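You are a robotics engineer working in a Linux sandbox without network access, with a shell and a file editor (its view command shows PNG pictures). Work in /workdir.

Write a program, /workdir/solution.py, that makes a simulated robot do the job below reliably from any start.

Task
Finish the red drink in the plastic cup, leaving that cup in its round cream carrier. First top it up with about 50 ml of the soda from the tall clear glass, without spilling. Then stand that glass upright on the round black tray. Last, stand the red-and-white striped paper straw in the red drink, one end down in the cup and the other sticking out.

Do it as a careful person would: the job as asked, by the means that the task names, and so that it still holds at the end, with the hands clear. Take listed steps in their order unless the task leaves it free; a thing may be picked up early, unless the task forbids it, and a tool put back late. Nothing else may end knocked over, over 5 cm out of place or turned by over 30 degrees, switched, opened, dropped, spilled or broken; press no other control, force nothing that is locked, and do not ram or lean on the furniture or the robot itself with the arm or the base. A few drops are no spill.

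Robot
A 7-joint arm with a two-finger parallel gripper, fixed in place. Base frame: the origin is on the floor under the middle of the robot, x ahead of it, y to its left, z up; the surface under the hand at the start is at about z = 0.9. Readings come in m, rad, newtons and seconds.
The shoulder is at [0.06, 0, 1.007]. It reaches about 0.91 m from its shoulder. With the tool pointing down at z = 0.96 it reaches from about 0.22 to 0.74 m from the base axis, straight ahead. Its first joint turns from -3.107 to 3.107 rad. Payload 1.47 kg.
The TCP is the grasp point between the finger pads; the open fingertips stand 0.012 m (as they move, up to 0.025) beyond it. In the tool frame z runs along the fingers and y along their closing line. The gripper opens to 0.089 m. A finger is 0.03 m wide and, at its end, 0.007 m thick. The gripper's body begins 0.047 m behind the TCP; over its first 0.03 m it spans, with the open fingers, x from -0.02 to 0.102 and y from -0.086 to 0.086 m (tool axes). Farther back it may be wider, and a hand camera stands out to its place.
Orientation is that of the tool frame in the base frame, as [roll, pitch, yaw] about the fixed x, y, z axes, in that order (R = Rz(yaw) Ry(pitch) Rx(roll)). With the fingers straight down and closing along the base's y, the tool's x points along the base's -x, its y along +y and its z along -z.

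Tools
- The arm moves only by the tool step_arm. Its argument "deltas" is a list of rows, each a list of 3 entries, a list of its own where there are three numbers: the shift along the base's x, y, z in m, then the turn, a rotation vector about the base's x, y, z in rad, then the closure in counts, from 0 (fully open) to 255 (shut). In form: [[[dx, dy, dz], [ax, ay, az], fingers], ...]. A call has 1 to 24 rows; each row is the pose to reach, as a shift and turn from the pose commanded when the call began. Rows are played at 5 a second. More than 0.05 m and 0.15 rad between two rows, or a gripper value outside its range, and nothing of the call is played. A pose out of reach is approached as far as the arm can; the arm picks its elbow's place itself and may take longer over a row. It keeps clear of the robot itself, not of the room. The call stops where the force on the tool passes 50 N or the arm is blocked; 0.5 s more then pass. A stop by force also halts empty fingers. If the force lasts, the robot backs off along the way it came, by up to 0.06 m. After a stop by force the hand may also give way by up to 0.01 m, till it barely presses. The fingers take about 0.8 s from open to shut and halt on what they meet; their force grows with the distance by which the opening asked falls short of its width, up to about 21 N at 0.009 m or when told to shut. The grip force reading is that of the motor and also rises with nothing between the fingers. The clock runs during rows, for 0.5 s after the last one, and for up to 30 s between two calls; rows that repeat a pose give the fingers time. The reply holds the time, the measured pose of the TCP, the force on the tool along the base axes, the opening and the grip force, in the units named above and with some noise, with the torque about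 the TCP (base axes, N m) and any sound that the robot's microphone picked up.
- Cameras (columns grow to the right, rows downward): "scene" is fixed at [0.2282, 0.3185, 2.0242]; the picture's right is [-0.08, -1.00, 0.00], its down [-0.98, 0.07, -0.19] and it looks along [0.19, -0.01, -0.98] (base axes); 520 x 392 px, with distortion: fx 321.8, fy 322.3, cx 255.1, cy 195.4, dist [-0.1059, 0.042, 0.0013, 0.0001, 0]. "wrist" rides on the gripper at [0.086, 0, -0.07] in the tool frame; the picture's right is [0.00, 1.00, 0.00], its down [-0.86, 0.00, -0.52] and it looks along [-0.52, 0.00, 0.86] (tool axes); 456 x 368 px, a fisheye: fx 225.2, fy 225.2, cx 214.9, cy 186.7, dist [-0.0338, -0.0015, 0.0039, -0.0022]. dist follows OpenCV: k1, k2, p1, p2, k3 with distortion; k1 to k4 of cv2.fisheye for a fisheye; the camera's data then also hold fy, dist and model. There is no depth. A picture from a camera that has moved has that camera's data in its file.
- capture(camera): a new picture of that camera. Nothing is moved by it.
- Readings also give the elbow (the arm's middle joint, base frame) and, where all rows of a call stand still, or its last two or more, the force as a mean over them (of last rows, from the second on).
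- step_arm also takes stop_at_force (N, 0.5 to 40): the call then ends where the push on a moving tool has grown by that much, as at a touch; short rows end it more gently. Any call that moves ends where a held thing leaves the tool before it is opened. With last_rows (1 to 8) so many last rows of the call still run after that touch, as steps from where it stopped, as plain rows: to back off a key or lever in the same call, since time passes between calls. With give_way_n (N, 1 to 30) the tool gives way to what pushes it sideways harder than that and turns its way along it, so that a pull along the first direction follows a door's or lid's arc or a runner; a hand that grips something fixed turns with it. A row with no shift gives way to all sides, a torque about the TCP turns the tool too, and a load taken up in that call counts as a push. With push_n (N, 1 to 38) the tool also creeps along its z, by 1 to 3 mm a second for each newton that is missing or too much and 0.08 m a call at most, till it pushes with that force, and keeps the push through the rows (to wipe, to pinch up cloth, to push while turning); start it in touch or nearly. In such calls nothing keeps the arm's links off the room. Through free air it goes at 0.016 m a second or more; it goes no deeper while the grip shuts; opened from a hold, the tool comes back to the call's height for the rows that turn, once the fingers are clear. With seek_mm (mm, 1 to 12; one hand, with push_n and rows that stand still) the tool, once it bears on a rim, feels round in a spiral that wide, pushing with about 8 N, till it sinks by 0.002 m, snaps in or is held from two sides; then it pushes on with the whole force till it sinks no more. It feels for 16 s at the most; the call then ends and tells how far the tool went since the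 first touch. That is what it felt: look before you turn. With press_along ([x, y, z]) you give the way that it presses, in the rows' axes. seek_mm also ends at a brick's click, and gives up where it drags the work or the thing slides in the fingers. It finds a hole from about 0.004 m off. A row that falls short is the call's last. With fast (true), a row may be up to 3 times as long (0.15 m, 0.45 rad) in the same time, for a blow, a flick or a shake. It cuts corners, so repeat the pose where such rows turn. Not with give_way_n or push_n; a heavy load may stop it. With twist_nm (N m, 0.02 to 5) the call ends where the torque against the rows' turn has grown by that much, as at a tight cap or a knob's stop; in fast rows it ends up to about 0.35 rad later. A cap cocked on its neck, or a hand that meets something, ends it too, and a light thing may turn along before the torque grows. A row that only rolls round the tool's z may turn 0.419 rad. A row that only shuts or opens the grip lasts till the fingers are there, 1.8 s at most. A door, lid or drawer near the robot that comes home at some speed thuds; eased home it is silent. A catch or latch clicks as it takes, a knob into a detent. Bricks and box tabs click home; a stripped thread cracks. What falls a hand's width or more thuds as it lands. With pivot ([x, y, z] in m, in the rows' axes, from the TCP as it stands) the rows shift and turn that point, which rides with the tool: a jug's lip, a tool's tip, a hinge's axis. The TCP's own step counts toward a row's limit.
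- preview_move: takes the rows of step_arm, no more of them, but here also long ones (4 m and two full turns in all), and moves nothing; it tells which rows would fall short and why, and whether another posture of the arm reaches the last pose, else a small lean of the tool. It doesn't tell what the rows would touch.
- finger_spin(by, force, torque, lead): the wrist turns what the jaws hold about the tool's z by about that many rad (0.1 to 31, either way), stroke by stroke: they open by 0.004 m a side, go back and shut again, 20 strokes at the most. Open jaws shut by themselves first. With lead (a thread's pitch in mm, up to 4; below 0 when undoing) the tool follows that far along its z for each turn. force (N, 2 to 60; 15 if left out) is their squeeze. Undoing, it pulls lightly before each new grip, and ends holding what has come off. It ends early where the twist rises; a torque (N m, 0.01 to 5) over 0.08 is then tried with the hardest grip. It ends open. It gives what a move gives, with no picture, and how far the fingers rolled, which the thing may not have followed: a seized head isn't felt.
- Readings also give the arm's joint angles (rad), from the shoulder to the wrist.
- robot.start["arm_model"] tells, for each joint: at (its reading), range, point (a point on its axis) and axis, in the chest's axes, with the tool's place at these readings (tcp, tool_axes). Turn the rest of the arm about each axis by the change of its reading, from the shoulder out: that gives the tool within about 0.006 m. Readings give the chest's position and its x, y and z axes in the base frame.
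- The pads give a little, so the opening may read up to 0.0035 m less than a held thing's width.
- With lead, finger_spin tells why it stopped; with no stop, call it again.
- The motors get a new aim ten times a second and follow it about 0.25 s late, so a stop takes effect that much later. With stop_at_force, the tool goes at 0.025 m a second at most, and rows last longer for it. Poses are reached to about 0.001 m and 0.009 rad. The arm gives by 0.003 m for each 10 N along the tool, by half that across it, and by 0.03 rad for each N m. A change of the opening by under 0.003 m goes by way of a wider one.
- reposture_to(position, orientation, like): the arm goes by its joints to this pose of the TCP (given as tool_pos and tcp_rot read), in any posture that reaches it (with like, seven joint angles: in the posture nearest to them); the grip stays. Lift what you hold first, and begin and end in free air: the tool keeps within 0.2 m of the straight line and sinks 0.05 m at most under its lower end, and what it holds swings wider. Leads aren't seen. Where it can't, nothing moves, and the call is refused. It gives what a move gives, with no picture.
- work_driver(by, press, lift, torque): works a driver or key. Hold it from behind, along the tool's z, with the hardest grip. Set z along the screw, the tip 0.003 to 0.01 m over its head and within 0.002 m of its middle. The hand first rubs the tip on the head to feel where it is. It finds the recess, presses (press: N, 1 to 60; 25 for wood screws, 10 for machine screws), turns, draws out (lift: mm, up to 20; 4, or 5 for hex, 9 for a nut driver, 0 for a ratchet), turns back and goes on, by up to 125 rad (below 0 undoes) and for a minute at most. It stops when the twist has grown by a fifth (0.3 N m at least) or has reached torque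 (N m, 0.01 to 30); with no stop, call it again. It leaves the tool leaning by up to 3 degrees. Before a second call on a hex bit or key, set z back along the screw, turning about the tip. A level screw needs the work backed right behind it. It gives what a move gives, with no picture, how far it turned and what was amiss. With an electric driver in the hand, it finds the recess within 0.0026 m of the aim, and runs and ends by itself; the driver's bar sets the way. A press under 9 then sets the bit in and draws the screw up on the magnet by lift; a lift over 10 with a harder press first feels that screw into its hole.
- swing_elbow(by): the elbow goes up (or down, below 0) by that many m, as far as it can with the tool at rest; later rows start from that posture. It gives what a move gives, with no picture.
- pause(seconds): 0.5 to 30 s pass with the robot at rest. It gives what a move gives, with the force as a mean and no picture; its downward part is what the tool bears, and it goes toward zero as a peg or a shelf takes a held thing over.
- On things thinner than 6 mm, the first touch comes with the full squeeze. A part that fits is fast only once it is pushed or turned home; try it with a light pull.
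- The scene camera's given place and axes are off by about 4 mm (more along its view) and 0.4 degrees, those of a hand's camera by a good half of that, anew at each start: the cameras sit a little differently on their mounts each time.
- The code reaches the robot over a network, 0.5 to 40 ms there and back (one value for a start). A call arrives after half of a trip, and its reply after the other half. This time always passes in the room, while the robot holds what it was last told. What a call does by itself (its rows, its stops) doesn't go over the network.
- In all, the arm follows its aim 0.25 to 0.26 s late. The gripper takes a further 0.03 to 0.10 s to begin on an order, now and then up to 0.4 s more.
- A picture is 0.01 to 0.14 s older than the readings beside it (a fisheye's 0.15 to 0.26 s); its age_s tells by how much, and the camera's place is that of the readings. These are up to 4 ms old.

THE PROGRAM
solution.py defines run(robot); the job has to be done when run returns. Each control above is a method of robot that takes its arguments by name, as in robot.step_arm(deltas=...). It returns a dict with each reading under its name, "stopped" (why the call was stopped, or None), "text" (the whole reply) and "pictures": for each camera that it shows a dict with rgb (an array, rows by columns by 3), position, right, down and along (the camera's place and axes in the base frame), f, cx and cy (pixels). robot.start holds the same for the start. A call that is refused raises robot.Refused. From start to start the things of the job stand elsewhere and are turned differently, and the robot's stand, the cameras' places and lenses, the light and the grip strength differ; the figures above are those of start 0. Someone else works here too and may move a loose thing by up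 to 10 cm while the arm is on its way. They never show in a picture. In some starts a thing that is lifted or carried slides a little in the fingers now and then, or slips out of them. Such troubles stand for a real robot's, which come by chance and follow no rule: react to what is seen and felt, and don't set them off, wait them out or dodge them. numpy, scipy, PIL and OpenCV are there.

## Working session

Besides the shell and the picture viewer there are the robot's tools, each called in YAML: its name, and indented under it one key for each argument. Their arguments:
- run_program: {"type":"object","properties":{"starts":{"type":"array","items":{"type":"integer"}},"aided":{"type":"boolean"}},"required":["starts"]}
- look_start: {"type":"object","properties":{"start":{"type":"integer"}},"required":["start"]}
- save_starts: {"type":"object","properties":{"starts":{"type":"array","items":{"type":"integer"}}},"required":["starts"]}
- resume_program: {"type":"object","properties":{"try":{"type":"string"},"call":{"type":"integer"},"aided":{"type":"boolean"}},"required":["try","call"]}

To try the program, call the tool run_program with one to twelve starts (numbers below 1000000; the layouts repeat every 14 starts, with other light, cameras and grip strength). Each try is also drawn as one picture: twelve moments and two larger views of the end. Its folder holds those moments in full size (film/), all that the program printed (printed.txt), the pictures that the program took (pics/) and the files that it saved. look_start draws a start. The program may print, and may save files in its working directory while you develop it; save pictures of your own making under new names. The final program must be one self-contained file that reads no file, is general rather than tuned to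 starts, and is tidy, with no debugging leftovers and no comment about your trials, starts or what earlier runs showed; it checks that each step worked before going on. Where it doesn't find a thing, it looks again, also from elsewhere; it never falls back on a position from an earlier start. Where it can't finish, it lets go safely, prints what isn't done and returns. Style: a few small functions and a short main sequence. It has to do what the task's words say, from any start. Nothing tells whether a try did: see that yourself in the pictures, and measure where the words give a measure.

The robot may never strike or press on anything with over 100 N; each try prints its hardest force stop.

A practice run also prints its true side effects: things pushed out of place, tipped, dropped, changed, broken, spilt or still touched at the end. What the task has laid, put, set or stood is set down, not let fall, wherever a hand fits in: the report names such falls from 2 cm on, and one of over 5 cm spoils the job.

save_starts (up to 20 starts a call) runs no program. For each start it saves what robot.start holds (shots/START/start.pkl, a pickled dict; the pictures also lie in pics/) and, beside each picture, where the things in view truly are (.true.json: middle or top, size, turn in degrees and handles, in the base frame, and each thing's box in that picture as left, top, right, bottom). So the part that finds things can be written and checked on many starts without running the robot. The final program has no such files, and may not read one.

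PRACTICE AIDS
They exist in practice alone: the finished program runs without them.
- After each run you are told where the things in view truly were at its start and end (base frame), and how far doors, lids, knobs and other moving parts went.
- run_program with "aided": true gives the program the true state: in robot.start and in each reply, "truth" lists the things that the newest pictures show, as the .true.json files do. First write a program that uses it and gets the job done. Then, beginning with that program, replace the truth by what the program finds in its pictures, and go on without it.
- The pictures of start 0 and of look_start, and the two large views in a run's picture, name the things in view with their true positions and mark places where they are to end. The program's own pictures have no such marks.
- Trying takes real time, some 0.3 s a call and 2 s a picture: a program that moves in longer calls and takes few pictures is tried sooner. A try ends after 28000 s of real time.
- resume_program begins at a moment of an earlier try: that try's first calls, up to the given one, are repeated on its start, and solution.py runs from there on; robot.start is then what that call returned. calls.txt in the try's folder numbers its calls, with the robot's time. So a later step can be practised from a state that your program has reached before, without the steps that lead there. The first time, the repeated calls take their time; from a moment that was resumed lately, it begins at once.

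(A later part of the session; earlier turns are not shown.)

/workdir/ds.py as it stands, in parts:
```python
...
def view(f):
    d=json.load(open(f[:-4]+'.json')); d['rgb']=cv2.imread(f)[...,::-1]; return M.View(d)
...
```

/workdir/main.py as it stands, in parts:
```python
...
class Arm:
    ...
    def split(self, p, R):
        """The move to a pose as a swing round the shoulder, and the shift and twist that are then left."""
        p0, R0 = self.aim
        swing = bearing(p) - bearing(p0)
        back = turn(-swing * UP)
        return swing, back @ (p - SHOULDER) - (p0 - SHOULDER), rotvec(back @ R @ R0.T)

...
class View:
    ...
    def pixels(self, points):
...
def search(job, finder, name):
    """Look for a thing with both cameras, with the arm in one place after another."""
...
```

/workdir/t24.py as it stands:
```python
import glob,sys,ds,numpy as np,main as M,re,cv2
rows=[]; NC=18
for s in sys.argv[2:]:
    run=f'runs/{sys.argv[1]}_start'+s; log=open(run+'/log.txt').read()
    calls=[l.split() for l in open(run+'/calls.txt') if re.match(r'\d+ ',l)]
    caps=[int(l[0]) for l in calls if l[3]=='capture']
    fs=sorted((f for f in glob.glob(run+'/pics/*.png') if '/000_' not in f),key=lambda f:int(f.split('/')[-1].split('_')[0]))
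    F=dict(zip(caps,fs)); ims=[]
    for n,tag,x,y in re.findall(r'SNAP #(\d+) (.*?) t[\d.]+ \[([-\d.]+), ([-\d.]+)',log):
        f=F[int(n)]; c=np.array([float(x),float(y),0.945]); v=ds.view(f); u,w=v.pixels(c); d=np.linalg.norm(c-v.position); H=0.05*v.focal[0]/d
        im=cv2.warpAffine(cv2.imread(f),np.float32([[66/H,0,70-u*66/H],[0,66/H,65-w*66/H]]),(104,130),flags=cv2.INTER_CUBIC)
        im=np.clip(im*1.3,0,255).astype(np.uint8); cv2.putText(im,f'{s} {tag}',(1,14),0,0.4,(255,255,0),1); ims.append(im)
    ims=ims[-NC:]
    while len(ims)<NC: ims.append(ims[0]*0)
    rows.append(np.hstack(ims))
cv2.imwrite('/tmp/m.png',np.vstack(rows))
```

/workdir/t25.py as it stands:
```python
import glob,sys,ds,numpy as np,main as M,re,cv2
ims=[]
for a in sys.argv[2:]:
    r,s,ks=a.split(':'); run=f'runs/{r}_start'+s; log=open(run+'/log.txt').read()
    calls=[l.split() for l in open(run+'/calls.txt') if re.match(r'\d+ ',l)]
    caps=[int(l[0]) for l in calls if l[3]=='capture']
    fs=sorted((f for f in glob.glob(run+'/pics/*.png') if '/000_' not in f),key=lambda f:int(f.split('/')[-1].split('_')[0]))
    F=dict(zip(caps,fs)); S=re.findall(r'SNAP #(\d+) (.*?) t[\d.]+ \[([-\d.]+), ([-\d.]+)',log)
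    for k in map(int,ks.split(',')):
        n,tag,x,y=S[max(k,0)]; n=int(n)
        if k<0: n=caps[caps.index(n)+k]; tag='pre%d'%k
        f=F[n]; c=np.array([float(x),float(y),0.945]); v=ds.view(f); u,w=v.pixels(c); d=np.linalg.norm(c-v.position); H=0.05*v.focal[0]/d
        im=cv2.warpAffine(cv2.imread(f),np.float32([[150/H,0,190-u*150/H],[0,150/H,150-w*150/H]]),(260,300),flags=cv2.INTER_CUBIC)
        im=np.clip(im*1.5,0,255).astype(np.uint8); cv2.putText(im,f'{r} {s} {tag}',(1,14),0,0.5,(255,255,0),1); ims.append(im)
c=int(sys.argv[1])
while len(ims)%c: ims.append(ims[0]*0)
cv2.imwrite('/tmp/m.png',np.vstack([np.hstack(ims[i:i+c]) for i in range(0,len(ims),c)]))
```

run_program:
  starts: [3,17,18,27,111,4,5,6]
  aided: true

```text
start 3: the program ran to its end; ended at 364 s after 183 calls; force stops 0; side effects: none; picture: runs/023_start3/film.png
truly, at the start (base frame, m): tall glass middle [0.711, 0.459, 0.975], turned -79.0 degrees; red cup middle [0.709, 0.133, 0.911], turned -44.0 degrees; tray top [0.255, 0.582, 0.905], turned 37.0 degrees; paper straw middle [0.502, 0.248, 0.903], turned 128.0 degrees
truly, at the end (base frame, m): tall glass middle [0.252, 0.58, 0.98], turned -42.0 degrees; red cup middle [0.709, 0.133, 0.911], turned -44.0 degrees; tray top [0.255, 0.582, 0.905], turned 37.0 degrees; paper straw middle [0.619, 0.141, 0.945], turned 0.0 degrees; lane one cup carrier middle [0.708, 0.134, 0.836], slid to 0.587 (shut 0.0, open 0.587)
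truly, parts that move: lane one cup carrier slides from 0 (shut) to 587 (open) mm: 587 at the start, 587 to 587 on the way, 587 at the end
style 1
KIND t177 dark -0.74 -2.40
KIND t268 dark -0.70 -1.90
KIND t305 dark -0.55 -1.82
KIND t342 dark -0.66 -1.86
RELEASE dark TOPPLED

start 17: the program ran to its end; ended at 280 s after 153 calls; force stops 0; side effects: none; picture: runs/023_start17/film.png
truly, at the start (base frame, m): tall glass middle [0.71, 0.459, 0.975], turned -79.0 degrees; red cup middle [0.709, 0.133, 0.911], turned -44.0 degrees; tray top [0.255, 0.582, 0.905], turned 37.0 degrees; paper straw middle [0.502, 0.248, 0.903], turned 128.0 degrees
truly, at the end (base frame, m): tall glass middle [0.261, 0.572, 0.979], turned -42.0 degrees; red cup middle [0.709, 0.133, 0.911], turned -44.0 degrees; tray top [0.255, 0.582, 0.904], turned 37.0 degrees; paper straw middle [0.619, 0.143, 0.944], turned 1.0 degrees; lane one cup carrier middle [0.708, 0.134, 0.836], slid to 0.587 (shut 0.0, open 0.587)
truly, parts that move: lane one cup carrier slides from 0 (shut) to 587 (open) mm: 587 at the start, 587 to 587 on the way, 587 at the end
style 1
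KIND t169 dark -0.74 -2.45
KIND t258 A -0.34 -1.90
RELEASE A TOPPLED

start 18: the program ran to its end; ended at 213 s after 138 calls; force stops 0; side effects: none; picture: runs/023_start18/film.png
truly, at the start (base frame, m): tall glass middle [0.45, -0.096, 0.975], turned 94.0 degrees; red cup middle [0.545, -0.408, 0.911], turned -89.0 degrees; tray top [0.502, 0.219, 0.904], turned -83.0 degrees; paper straw middle [0.325, -0.093, 0.903], turned -128.0 degrees
truly, at the end (base frame, m): tall glass middle [0.493, 0.21, 0.979], turned 129.0 degrees; red cup middle [0.545, -0.408, 0.911], turned -89.0 degrees; tray top [0.502, 0.219, 0.905], turned -83.0 degrees; paper straw middle [0.325, -0.093, 0.903], turned -128.0 degrees; lane one cup carrier middle [0.545, -0.406, 0.836], slid to 0.587 (shut 0.0, open 0.587)
truly, parts that move: lane one cup carrier slides from 0 (shut) to 587 (open) mm: 587 at the start, 587 to 587 on the way, 587 at the end
style 2
_quick: the glass has slid too far in the fingers
KIND t213 A -0.24 -1.95

start 27: the program ran to its end; ended at 170 s after 102 calls; force stops 0; side effects: none; picture: runs/023_start27/film.png
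truly, at the start (base frame, m): tall glass middle [0.538, 0.387, 0.975], turned -94.0 degrees; red cup middle [0.709, 0.133, 0.911], turned -44.0 degrees; tray top [0.146, 0.465, 0.904], turned 36.0 degrees; paper straw middle [0.389, 0.255, 0.903], turned 56.0 degrees; round tray middle [0.146, 0.465, 0.912], turned 36.0 degrees
truly, at the end (base frame, m): tall glass middle [0.151, 0.462, 0.979], turned -51.0 degrees; red cup middle [0.709, 0.133, 0.911], turned -44.0 degrees; tray top [0.146, 0.465, 0.904], turned 36.0 degrees; paper straw middle [0.389, 0.255, 0.903], turned 56.0 degrees; lane one cup carrier middle [0.708, 0.134, 0.836], slid to 0.587 (shut 0.0, open 0.587)
truly, parts that move: lane one cup carrier slides from 0 (shut) to 587 (open) mm: 587 at the start, 587 to 587 on the way, 587 at the end
style 2
KIND t170 A -0.26 -1.97

start 111: the program crashed; ended at 349 s after 185 calls; force stops 0; side effects: none; picture: runs/023_start111/film.png
truly, at the start (base frame, m): tall glass middle [0.538, 0.387, 0.975], turned -94.0 degrees; red cup middle [0.709, 0.133, 0.911], turned -44.0 degrees; tray top [0.146, 0.465, 0.904], turned 36.0 degrees; paper straw middle [0.389, 0.255, 0.903], turned 56.0 degrees; round tray middle [0.146, 0.465, 0.912], turned 36.0 degrees
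truly, at the end (base frame, m): tall glass middle [0.15, 0.46, 0.979], turned -54.0 degrees; red cup middle [0.709, 0.133, 0.911], turned -44.0 degrees; tray top [0.146, 0.465, 0.904], turned 36.0 degrees; paper straw middle [0.7, 0.025, 0.903], turned 49.0 degrees; lane one cup carrier middle [0.708, 0.134, 0.836], slid to 0.587 (shut 0.0, open 0.587)
truly, parts that move: lane one cup carrier slides from 0 (shut) to 587 (open) mm: 587 at the start, 587 to 587 on the way, 587 at the end
style 0
KIND t165 dark -0.73 -2.44
fetch: the straw has been moved
KIND t274 dark -0.55 -1.87
KIND t311 dark -0.59 -1.85
KIND t348 A -0.23 -1.89
Traceback (most recent call last):
  File "solution.py", line 1008, in run
    with contextlib.redirect_stdout(buf): _run(_R(robot))
                                          ~~~~^^^^^^^^^^^
  File "solution.py", line 1164, in _run
    arm.move(*upright_pose(at_height(job.cup,CUP_RIM+0.02),h,0,*job.pinch))
    ~~~~~~~~^^^^^^^^^^^^^^^^^^^^^^^^^^^^^^^^^^^^^^^^^^^^^^^^^^^^^^^^^^^^^^^
  File "solution.py", line 201, in move
    self.follow(self.way(p, R, pace)[1:])
    ~~~~~~~~~~~^^^^^^^^^^^^^^^^^^^^^^^^^^
  File "solution.py", line 179, in follow
    raise Trouble(f"the arm stopped: {stop}")
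<run_path>.Trouble: the arm stopped: stopped in row 1: the held thing left the tool; the commanded pose is now the measured one

start 4: the program ran to its end; ended at 170 s after 100 calls; force stops 0; side effects: none; picture: runs/023_start4/film.png
truly, at the start (base frame, m): tall glass middle [0.45, -0.096, 0.975], turned 94.0 degrees; red cup middle [0.545, -0.408, 0.911], turned -89.0 degrees; tray top [0.502, 0.219, 0.904], turned -83.0 degrees; paper straw middle [0.325, -0.093, 0.903], turned -128.0 degrees; round tray middle [0.502, 0.219, 0.912], turned -83.0 degrees
truly, at the end (base frame, m): tall glass middle [0.509, 0.232, 0.98], turned 136.0 degrees; red cup middle [0.545, -0.408, 0.911], turned -89.0 degrees; tray top [0.502, 0.219, 0.904], turned -83.0 degrees; paper straw middle [0.325, -0.093, 0.903], turned -128.0 degrees; lane one cup carrier middle [0.545, -0.406, 0.836], slid to 0.587 (shut 0.0, open 0.587)
truly, parts that move: lane one cup carrier slides from 0 (shut) to 587 (open) mm: 587 at the start, 587 to 587 on the way, 587 at the end; lane one key slides from 0 (shut) to 4 (open) mm: -0 at the start, -0 to -0 on the way, -0 at the end
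style 1
KIND t170 A -0.25 -1.96

start 5: the program ran to its end; ended at 174 s after 100 calls; force stops 0; side effects: none; picture: runs/023_start5/film.png
truly, at the start (base frame, m): tall glass middle [0.525, -0.122, 0.975], turned 9.0 degrees; red cup middle [0.545, -0.408, 0.911], turned -89.0 degrees; tray top [0.379, 0.229, 0.904], turned -93.0 degrees; paper straw middle [0.311, -0.178, 0.903], turned 46.0 degrees
truly, at the end (base frame, m): tall glass middle [0.376, 0.23, 0.979], turned 60.0 degrees; red cup middle [0.545, -0.408, 0.911], turned -89.0 degrees; tray top [0.379, 0.229, 0.904], turned -93.0 degrees; paper straw middle [0.311, -0.178, 0.903], turned 46.0 degrees; lane one cup carrier middle [0.545, -0.406, 0.836], slid to 0.587 (shut 0.0, open 0.587)
truly, parts that move: lane one cup carrier slides from 0 (shut) to 587 (open) mm: 587 at the start, 587 to 587 on the way, 587 at the end; lane one key slides from 0 (shut) to 4 (open) mm: -0 at the start, -0 to -0 on the way, -0 at the end
style 2
KIND t173 A -0.24 -1.97

start 6: the program ran to its end; ended at 163 s after 100 calls; force stops 0; side effects: none; picture: runs/023_start6/film.png
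truly, at the start (base frame, m): tall glass middle [0.729, 0.415, 0.975], turned 23.0 degrees; red cup middle [0.744, 0.098, 0.911], turned -44.0 degrees; tray top [0.447, 0.498, 0.904], turned -44.0 degrees; paper straw middle [0.345, 0.129, 0.903], turned 125.0 degrees
truly, at the end (base frame, m): tall glass middle [0.435, 0.503, 0.979], turned 46.0 degrees; red cup middle [0.744, 0.098, 0.911], turned -44.0 degrees; tray top [0.447, 0.498, 0.904], turned -44.0 degrees; paper straw middle [0.345, 0.129, 0.903], turned 125.0 degrees; lane one cup carrier middle [0.743, 0.099, 0.836], slid to 0.587 (shut 0.0, open 0.587)
truly, parts that move: lane one cup carrier slides from 0 (shut) to 587 (open) mm: 587 at the start, 587 to 587 on the way, 587 at the end
style 2
KIND t163 A -0.25 -1.95
```

```bash
cd /workdir
cat > t26.py <<'E'
import glob,sys,ds,numpy as np,main as M,re,cv2
ims=[]
for s in sys.argv[2:]:
    run=f'runs/{sys.argv[1]}_start'+s; log=open(run+'/log.txt').read()
    calls=[l.split() for l in open(run+'/calls.txt') if re.match(r'\d+ ',l)]
    caps=[int(l[0]) for l in calls if l[3]=='capture']
    fs=sorted((f for f in glob.glob(run+'/pics/*.png') if '/000_' not in f),key=lambda f:int(f.split('/')[-1].split('_')[0]))
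    F=dict(zip(caps,fs)); x,y=re.search(r'SNAP #\d+ .*? t[\d.]+ \[([-\d.]+), ([-\d.]+)',log).groups(); c=np.array([float(x),float(y),0.945])
    ns=[int(a or b or d) for a,b,d in re.findall(r'SNAP #(\d+)|look#(\d+) [\d.]+ _kind|ST #(\d+)',log)]; row=[]
    for n in ns:
        f=F[n]; v=ds.view(f); u,w=v.pixels(c); d=np.linalg.norm(c-v.position); H=0.055*v.focal[0]/d
        im=cv2.warpAffine(cv2.imread(f),np.float32([[95/H,0,95-u*95/H],[0,95/H,95-w*95/H]]),(190,190),flags=cv2.INTER_CUBIC)
        cv2.putText(im,f'{s} #{n}',(1,14),0,0.5,(255,255,0),1); row.append(im)
    row=row[:10]
    while len(row)<10: row.append(row[0]*0)
    ims.append(np.hstack(row))
cv2.imwrite('/tmp/m.png',np.vstack(ims))
E
python3 t26.py 023 3 17 111 18 27 4 5 6
```

```text
(no output)
```

View /tmp/m.png

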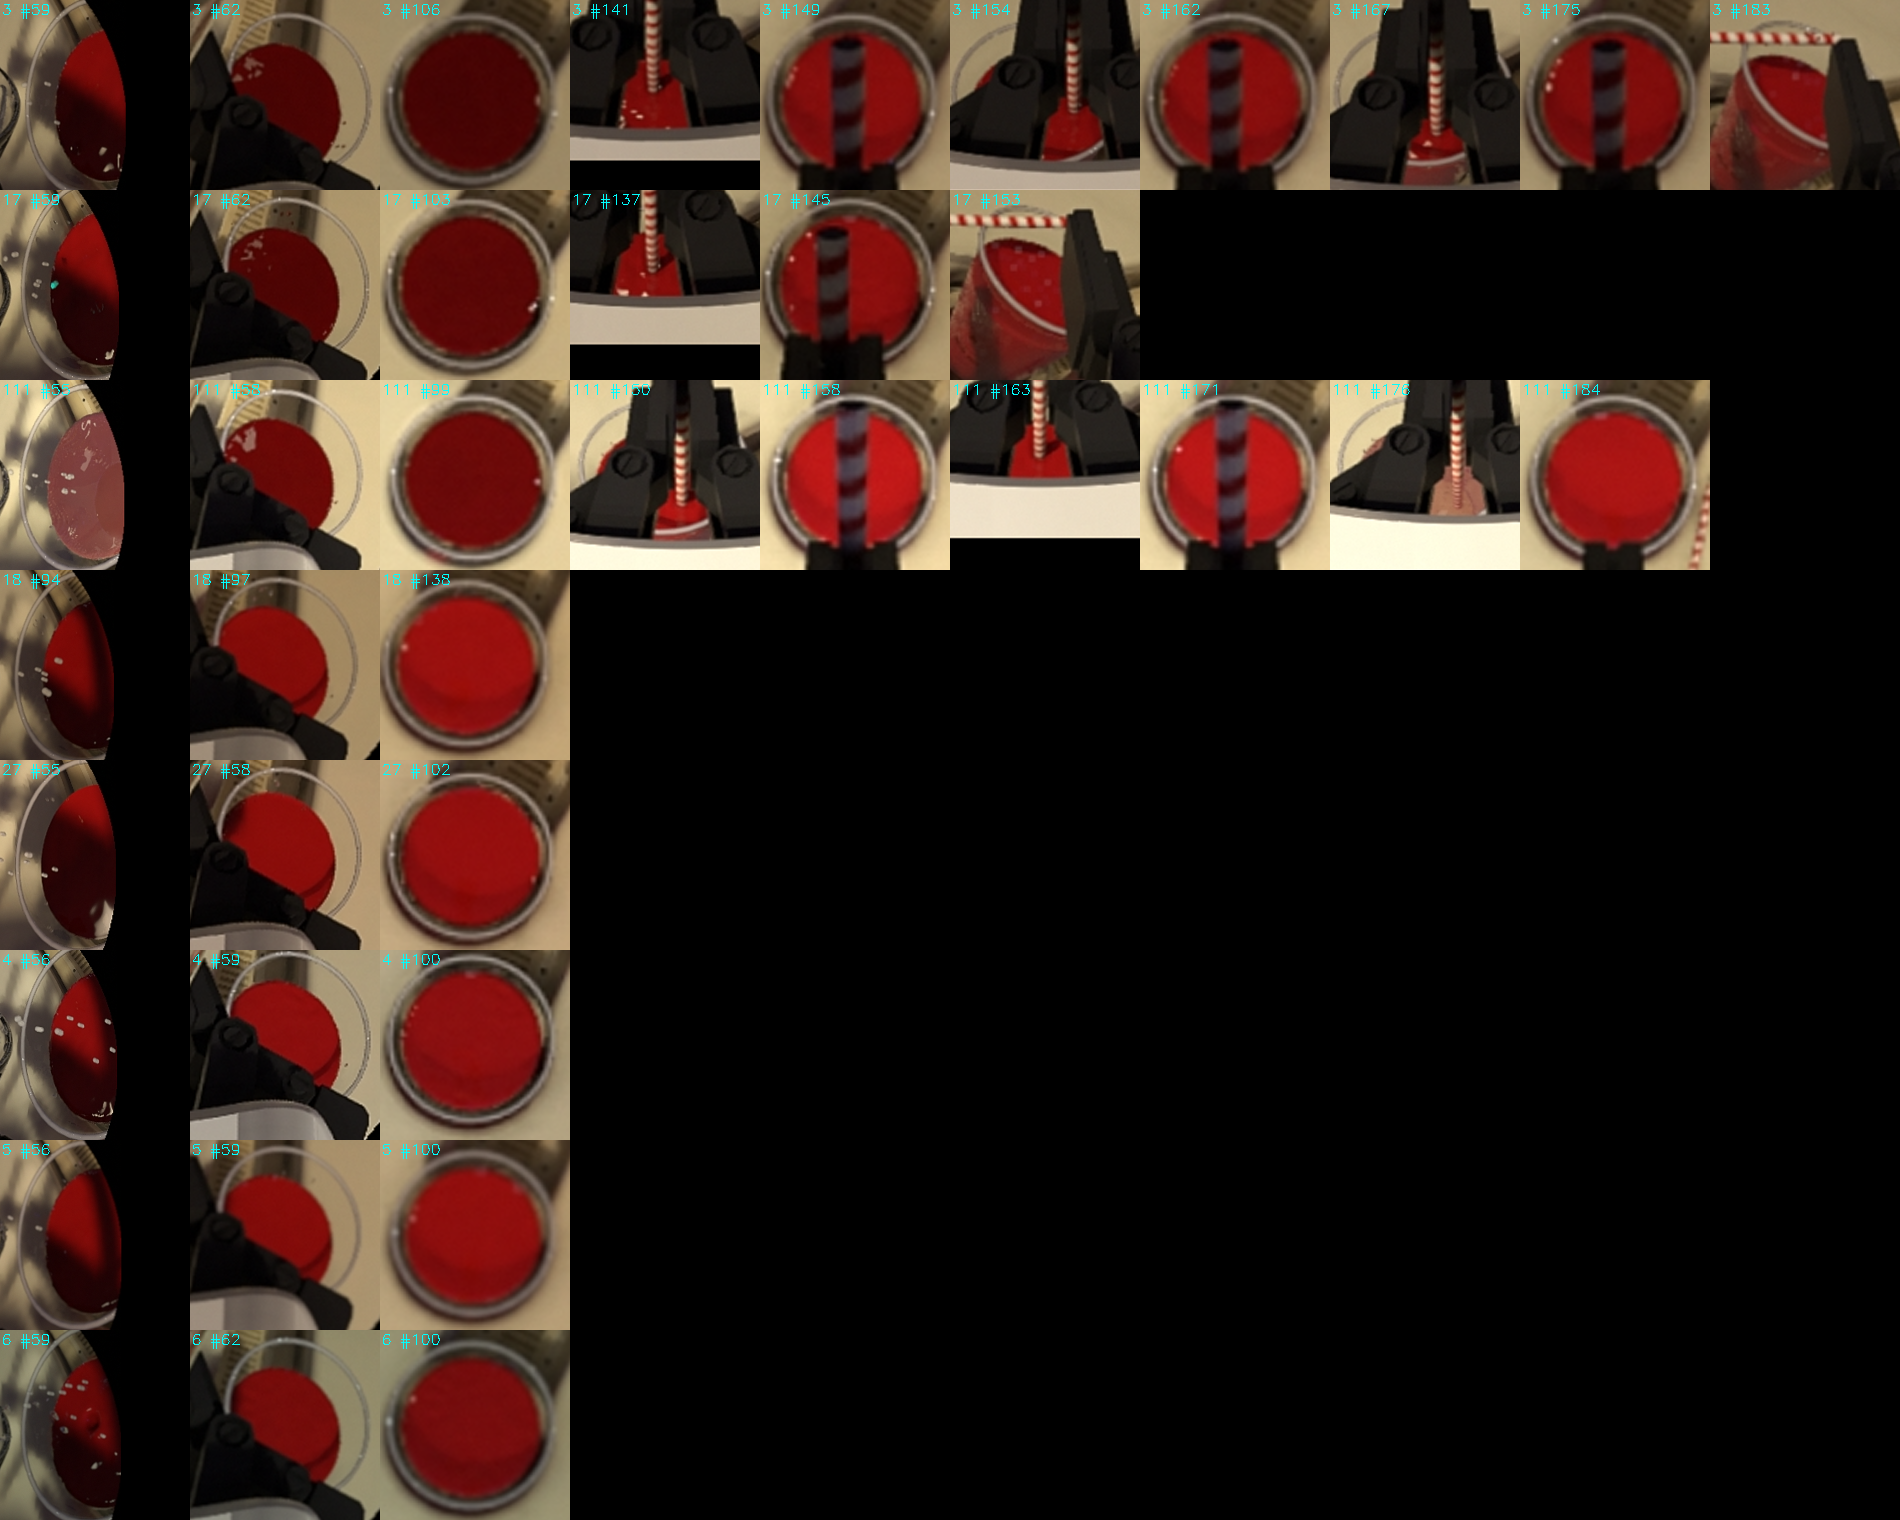

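```bash
cd /workdir && python3 t25.py 6 021:3:5 021:17:5 021:18:5 021:27:5 021:111:5 021:102:5 021:101:2 021:13:2 021:4:2 021:107:2 021:108:2 021:105:2 022:101:1 022:3:2 022:18:2 022:111:3 022:27:3 022:102:5 021:4:5 021:107:5 021:108:5 021:105:5 021:13:5 021:101:5; cp /tmp/m.png /tmp/m1.png; python3 t24.py 021 107 108 105 4 13
```

```text
(no output)
```

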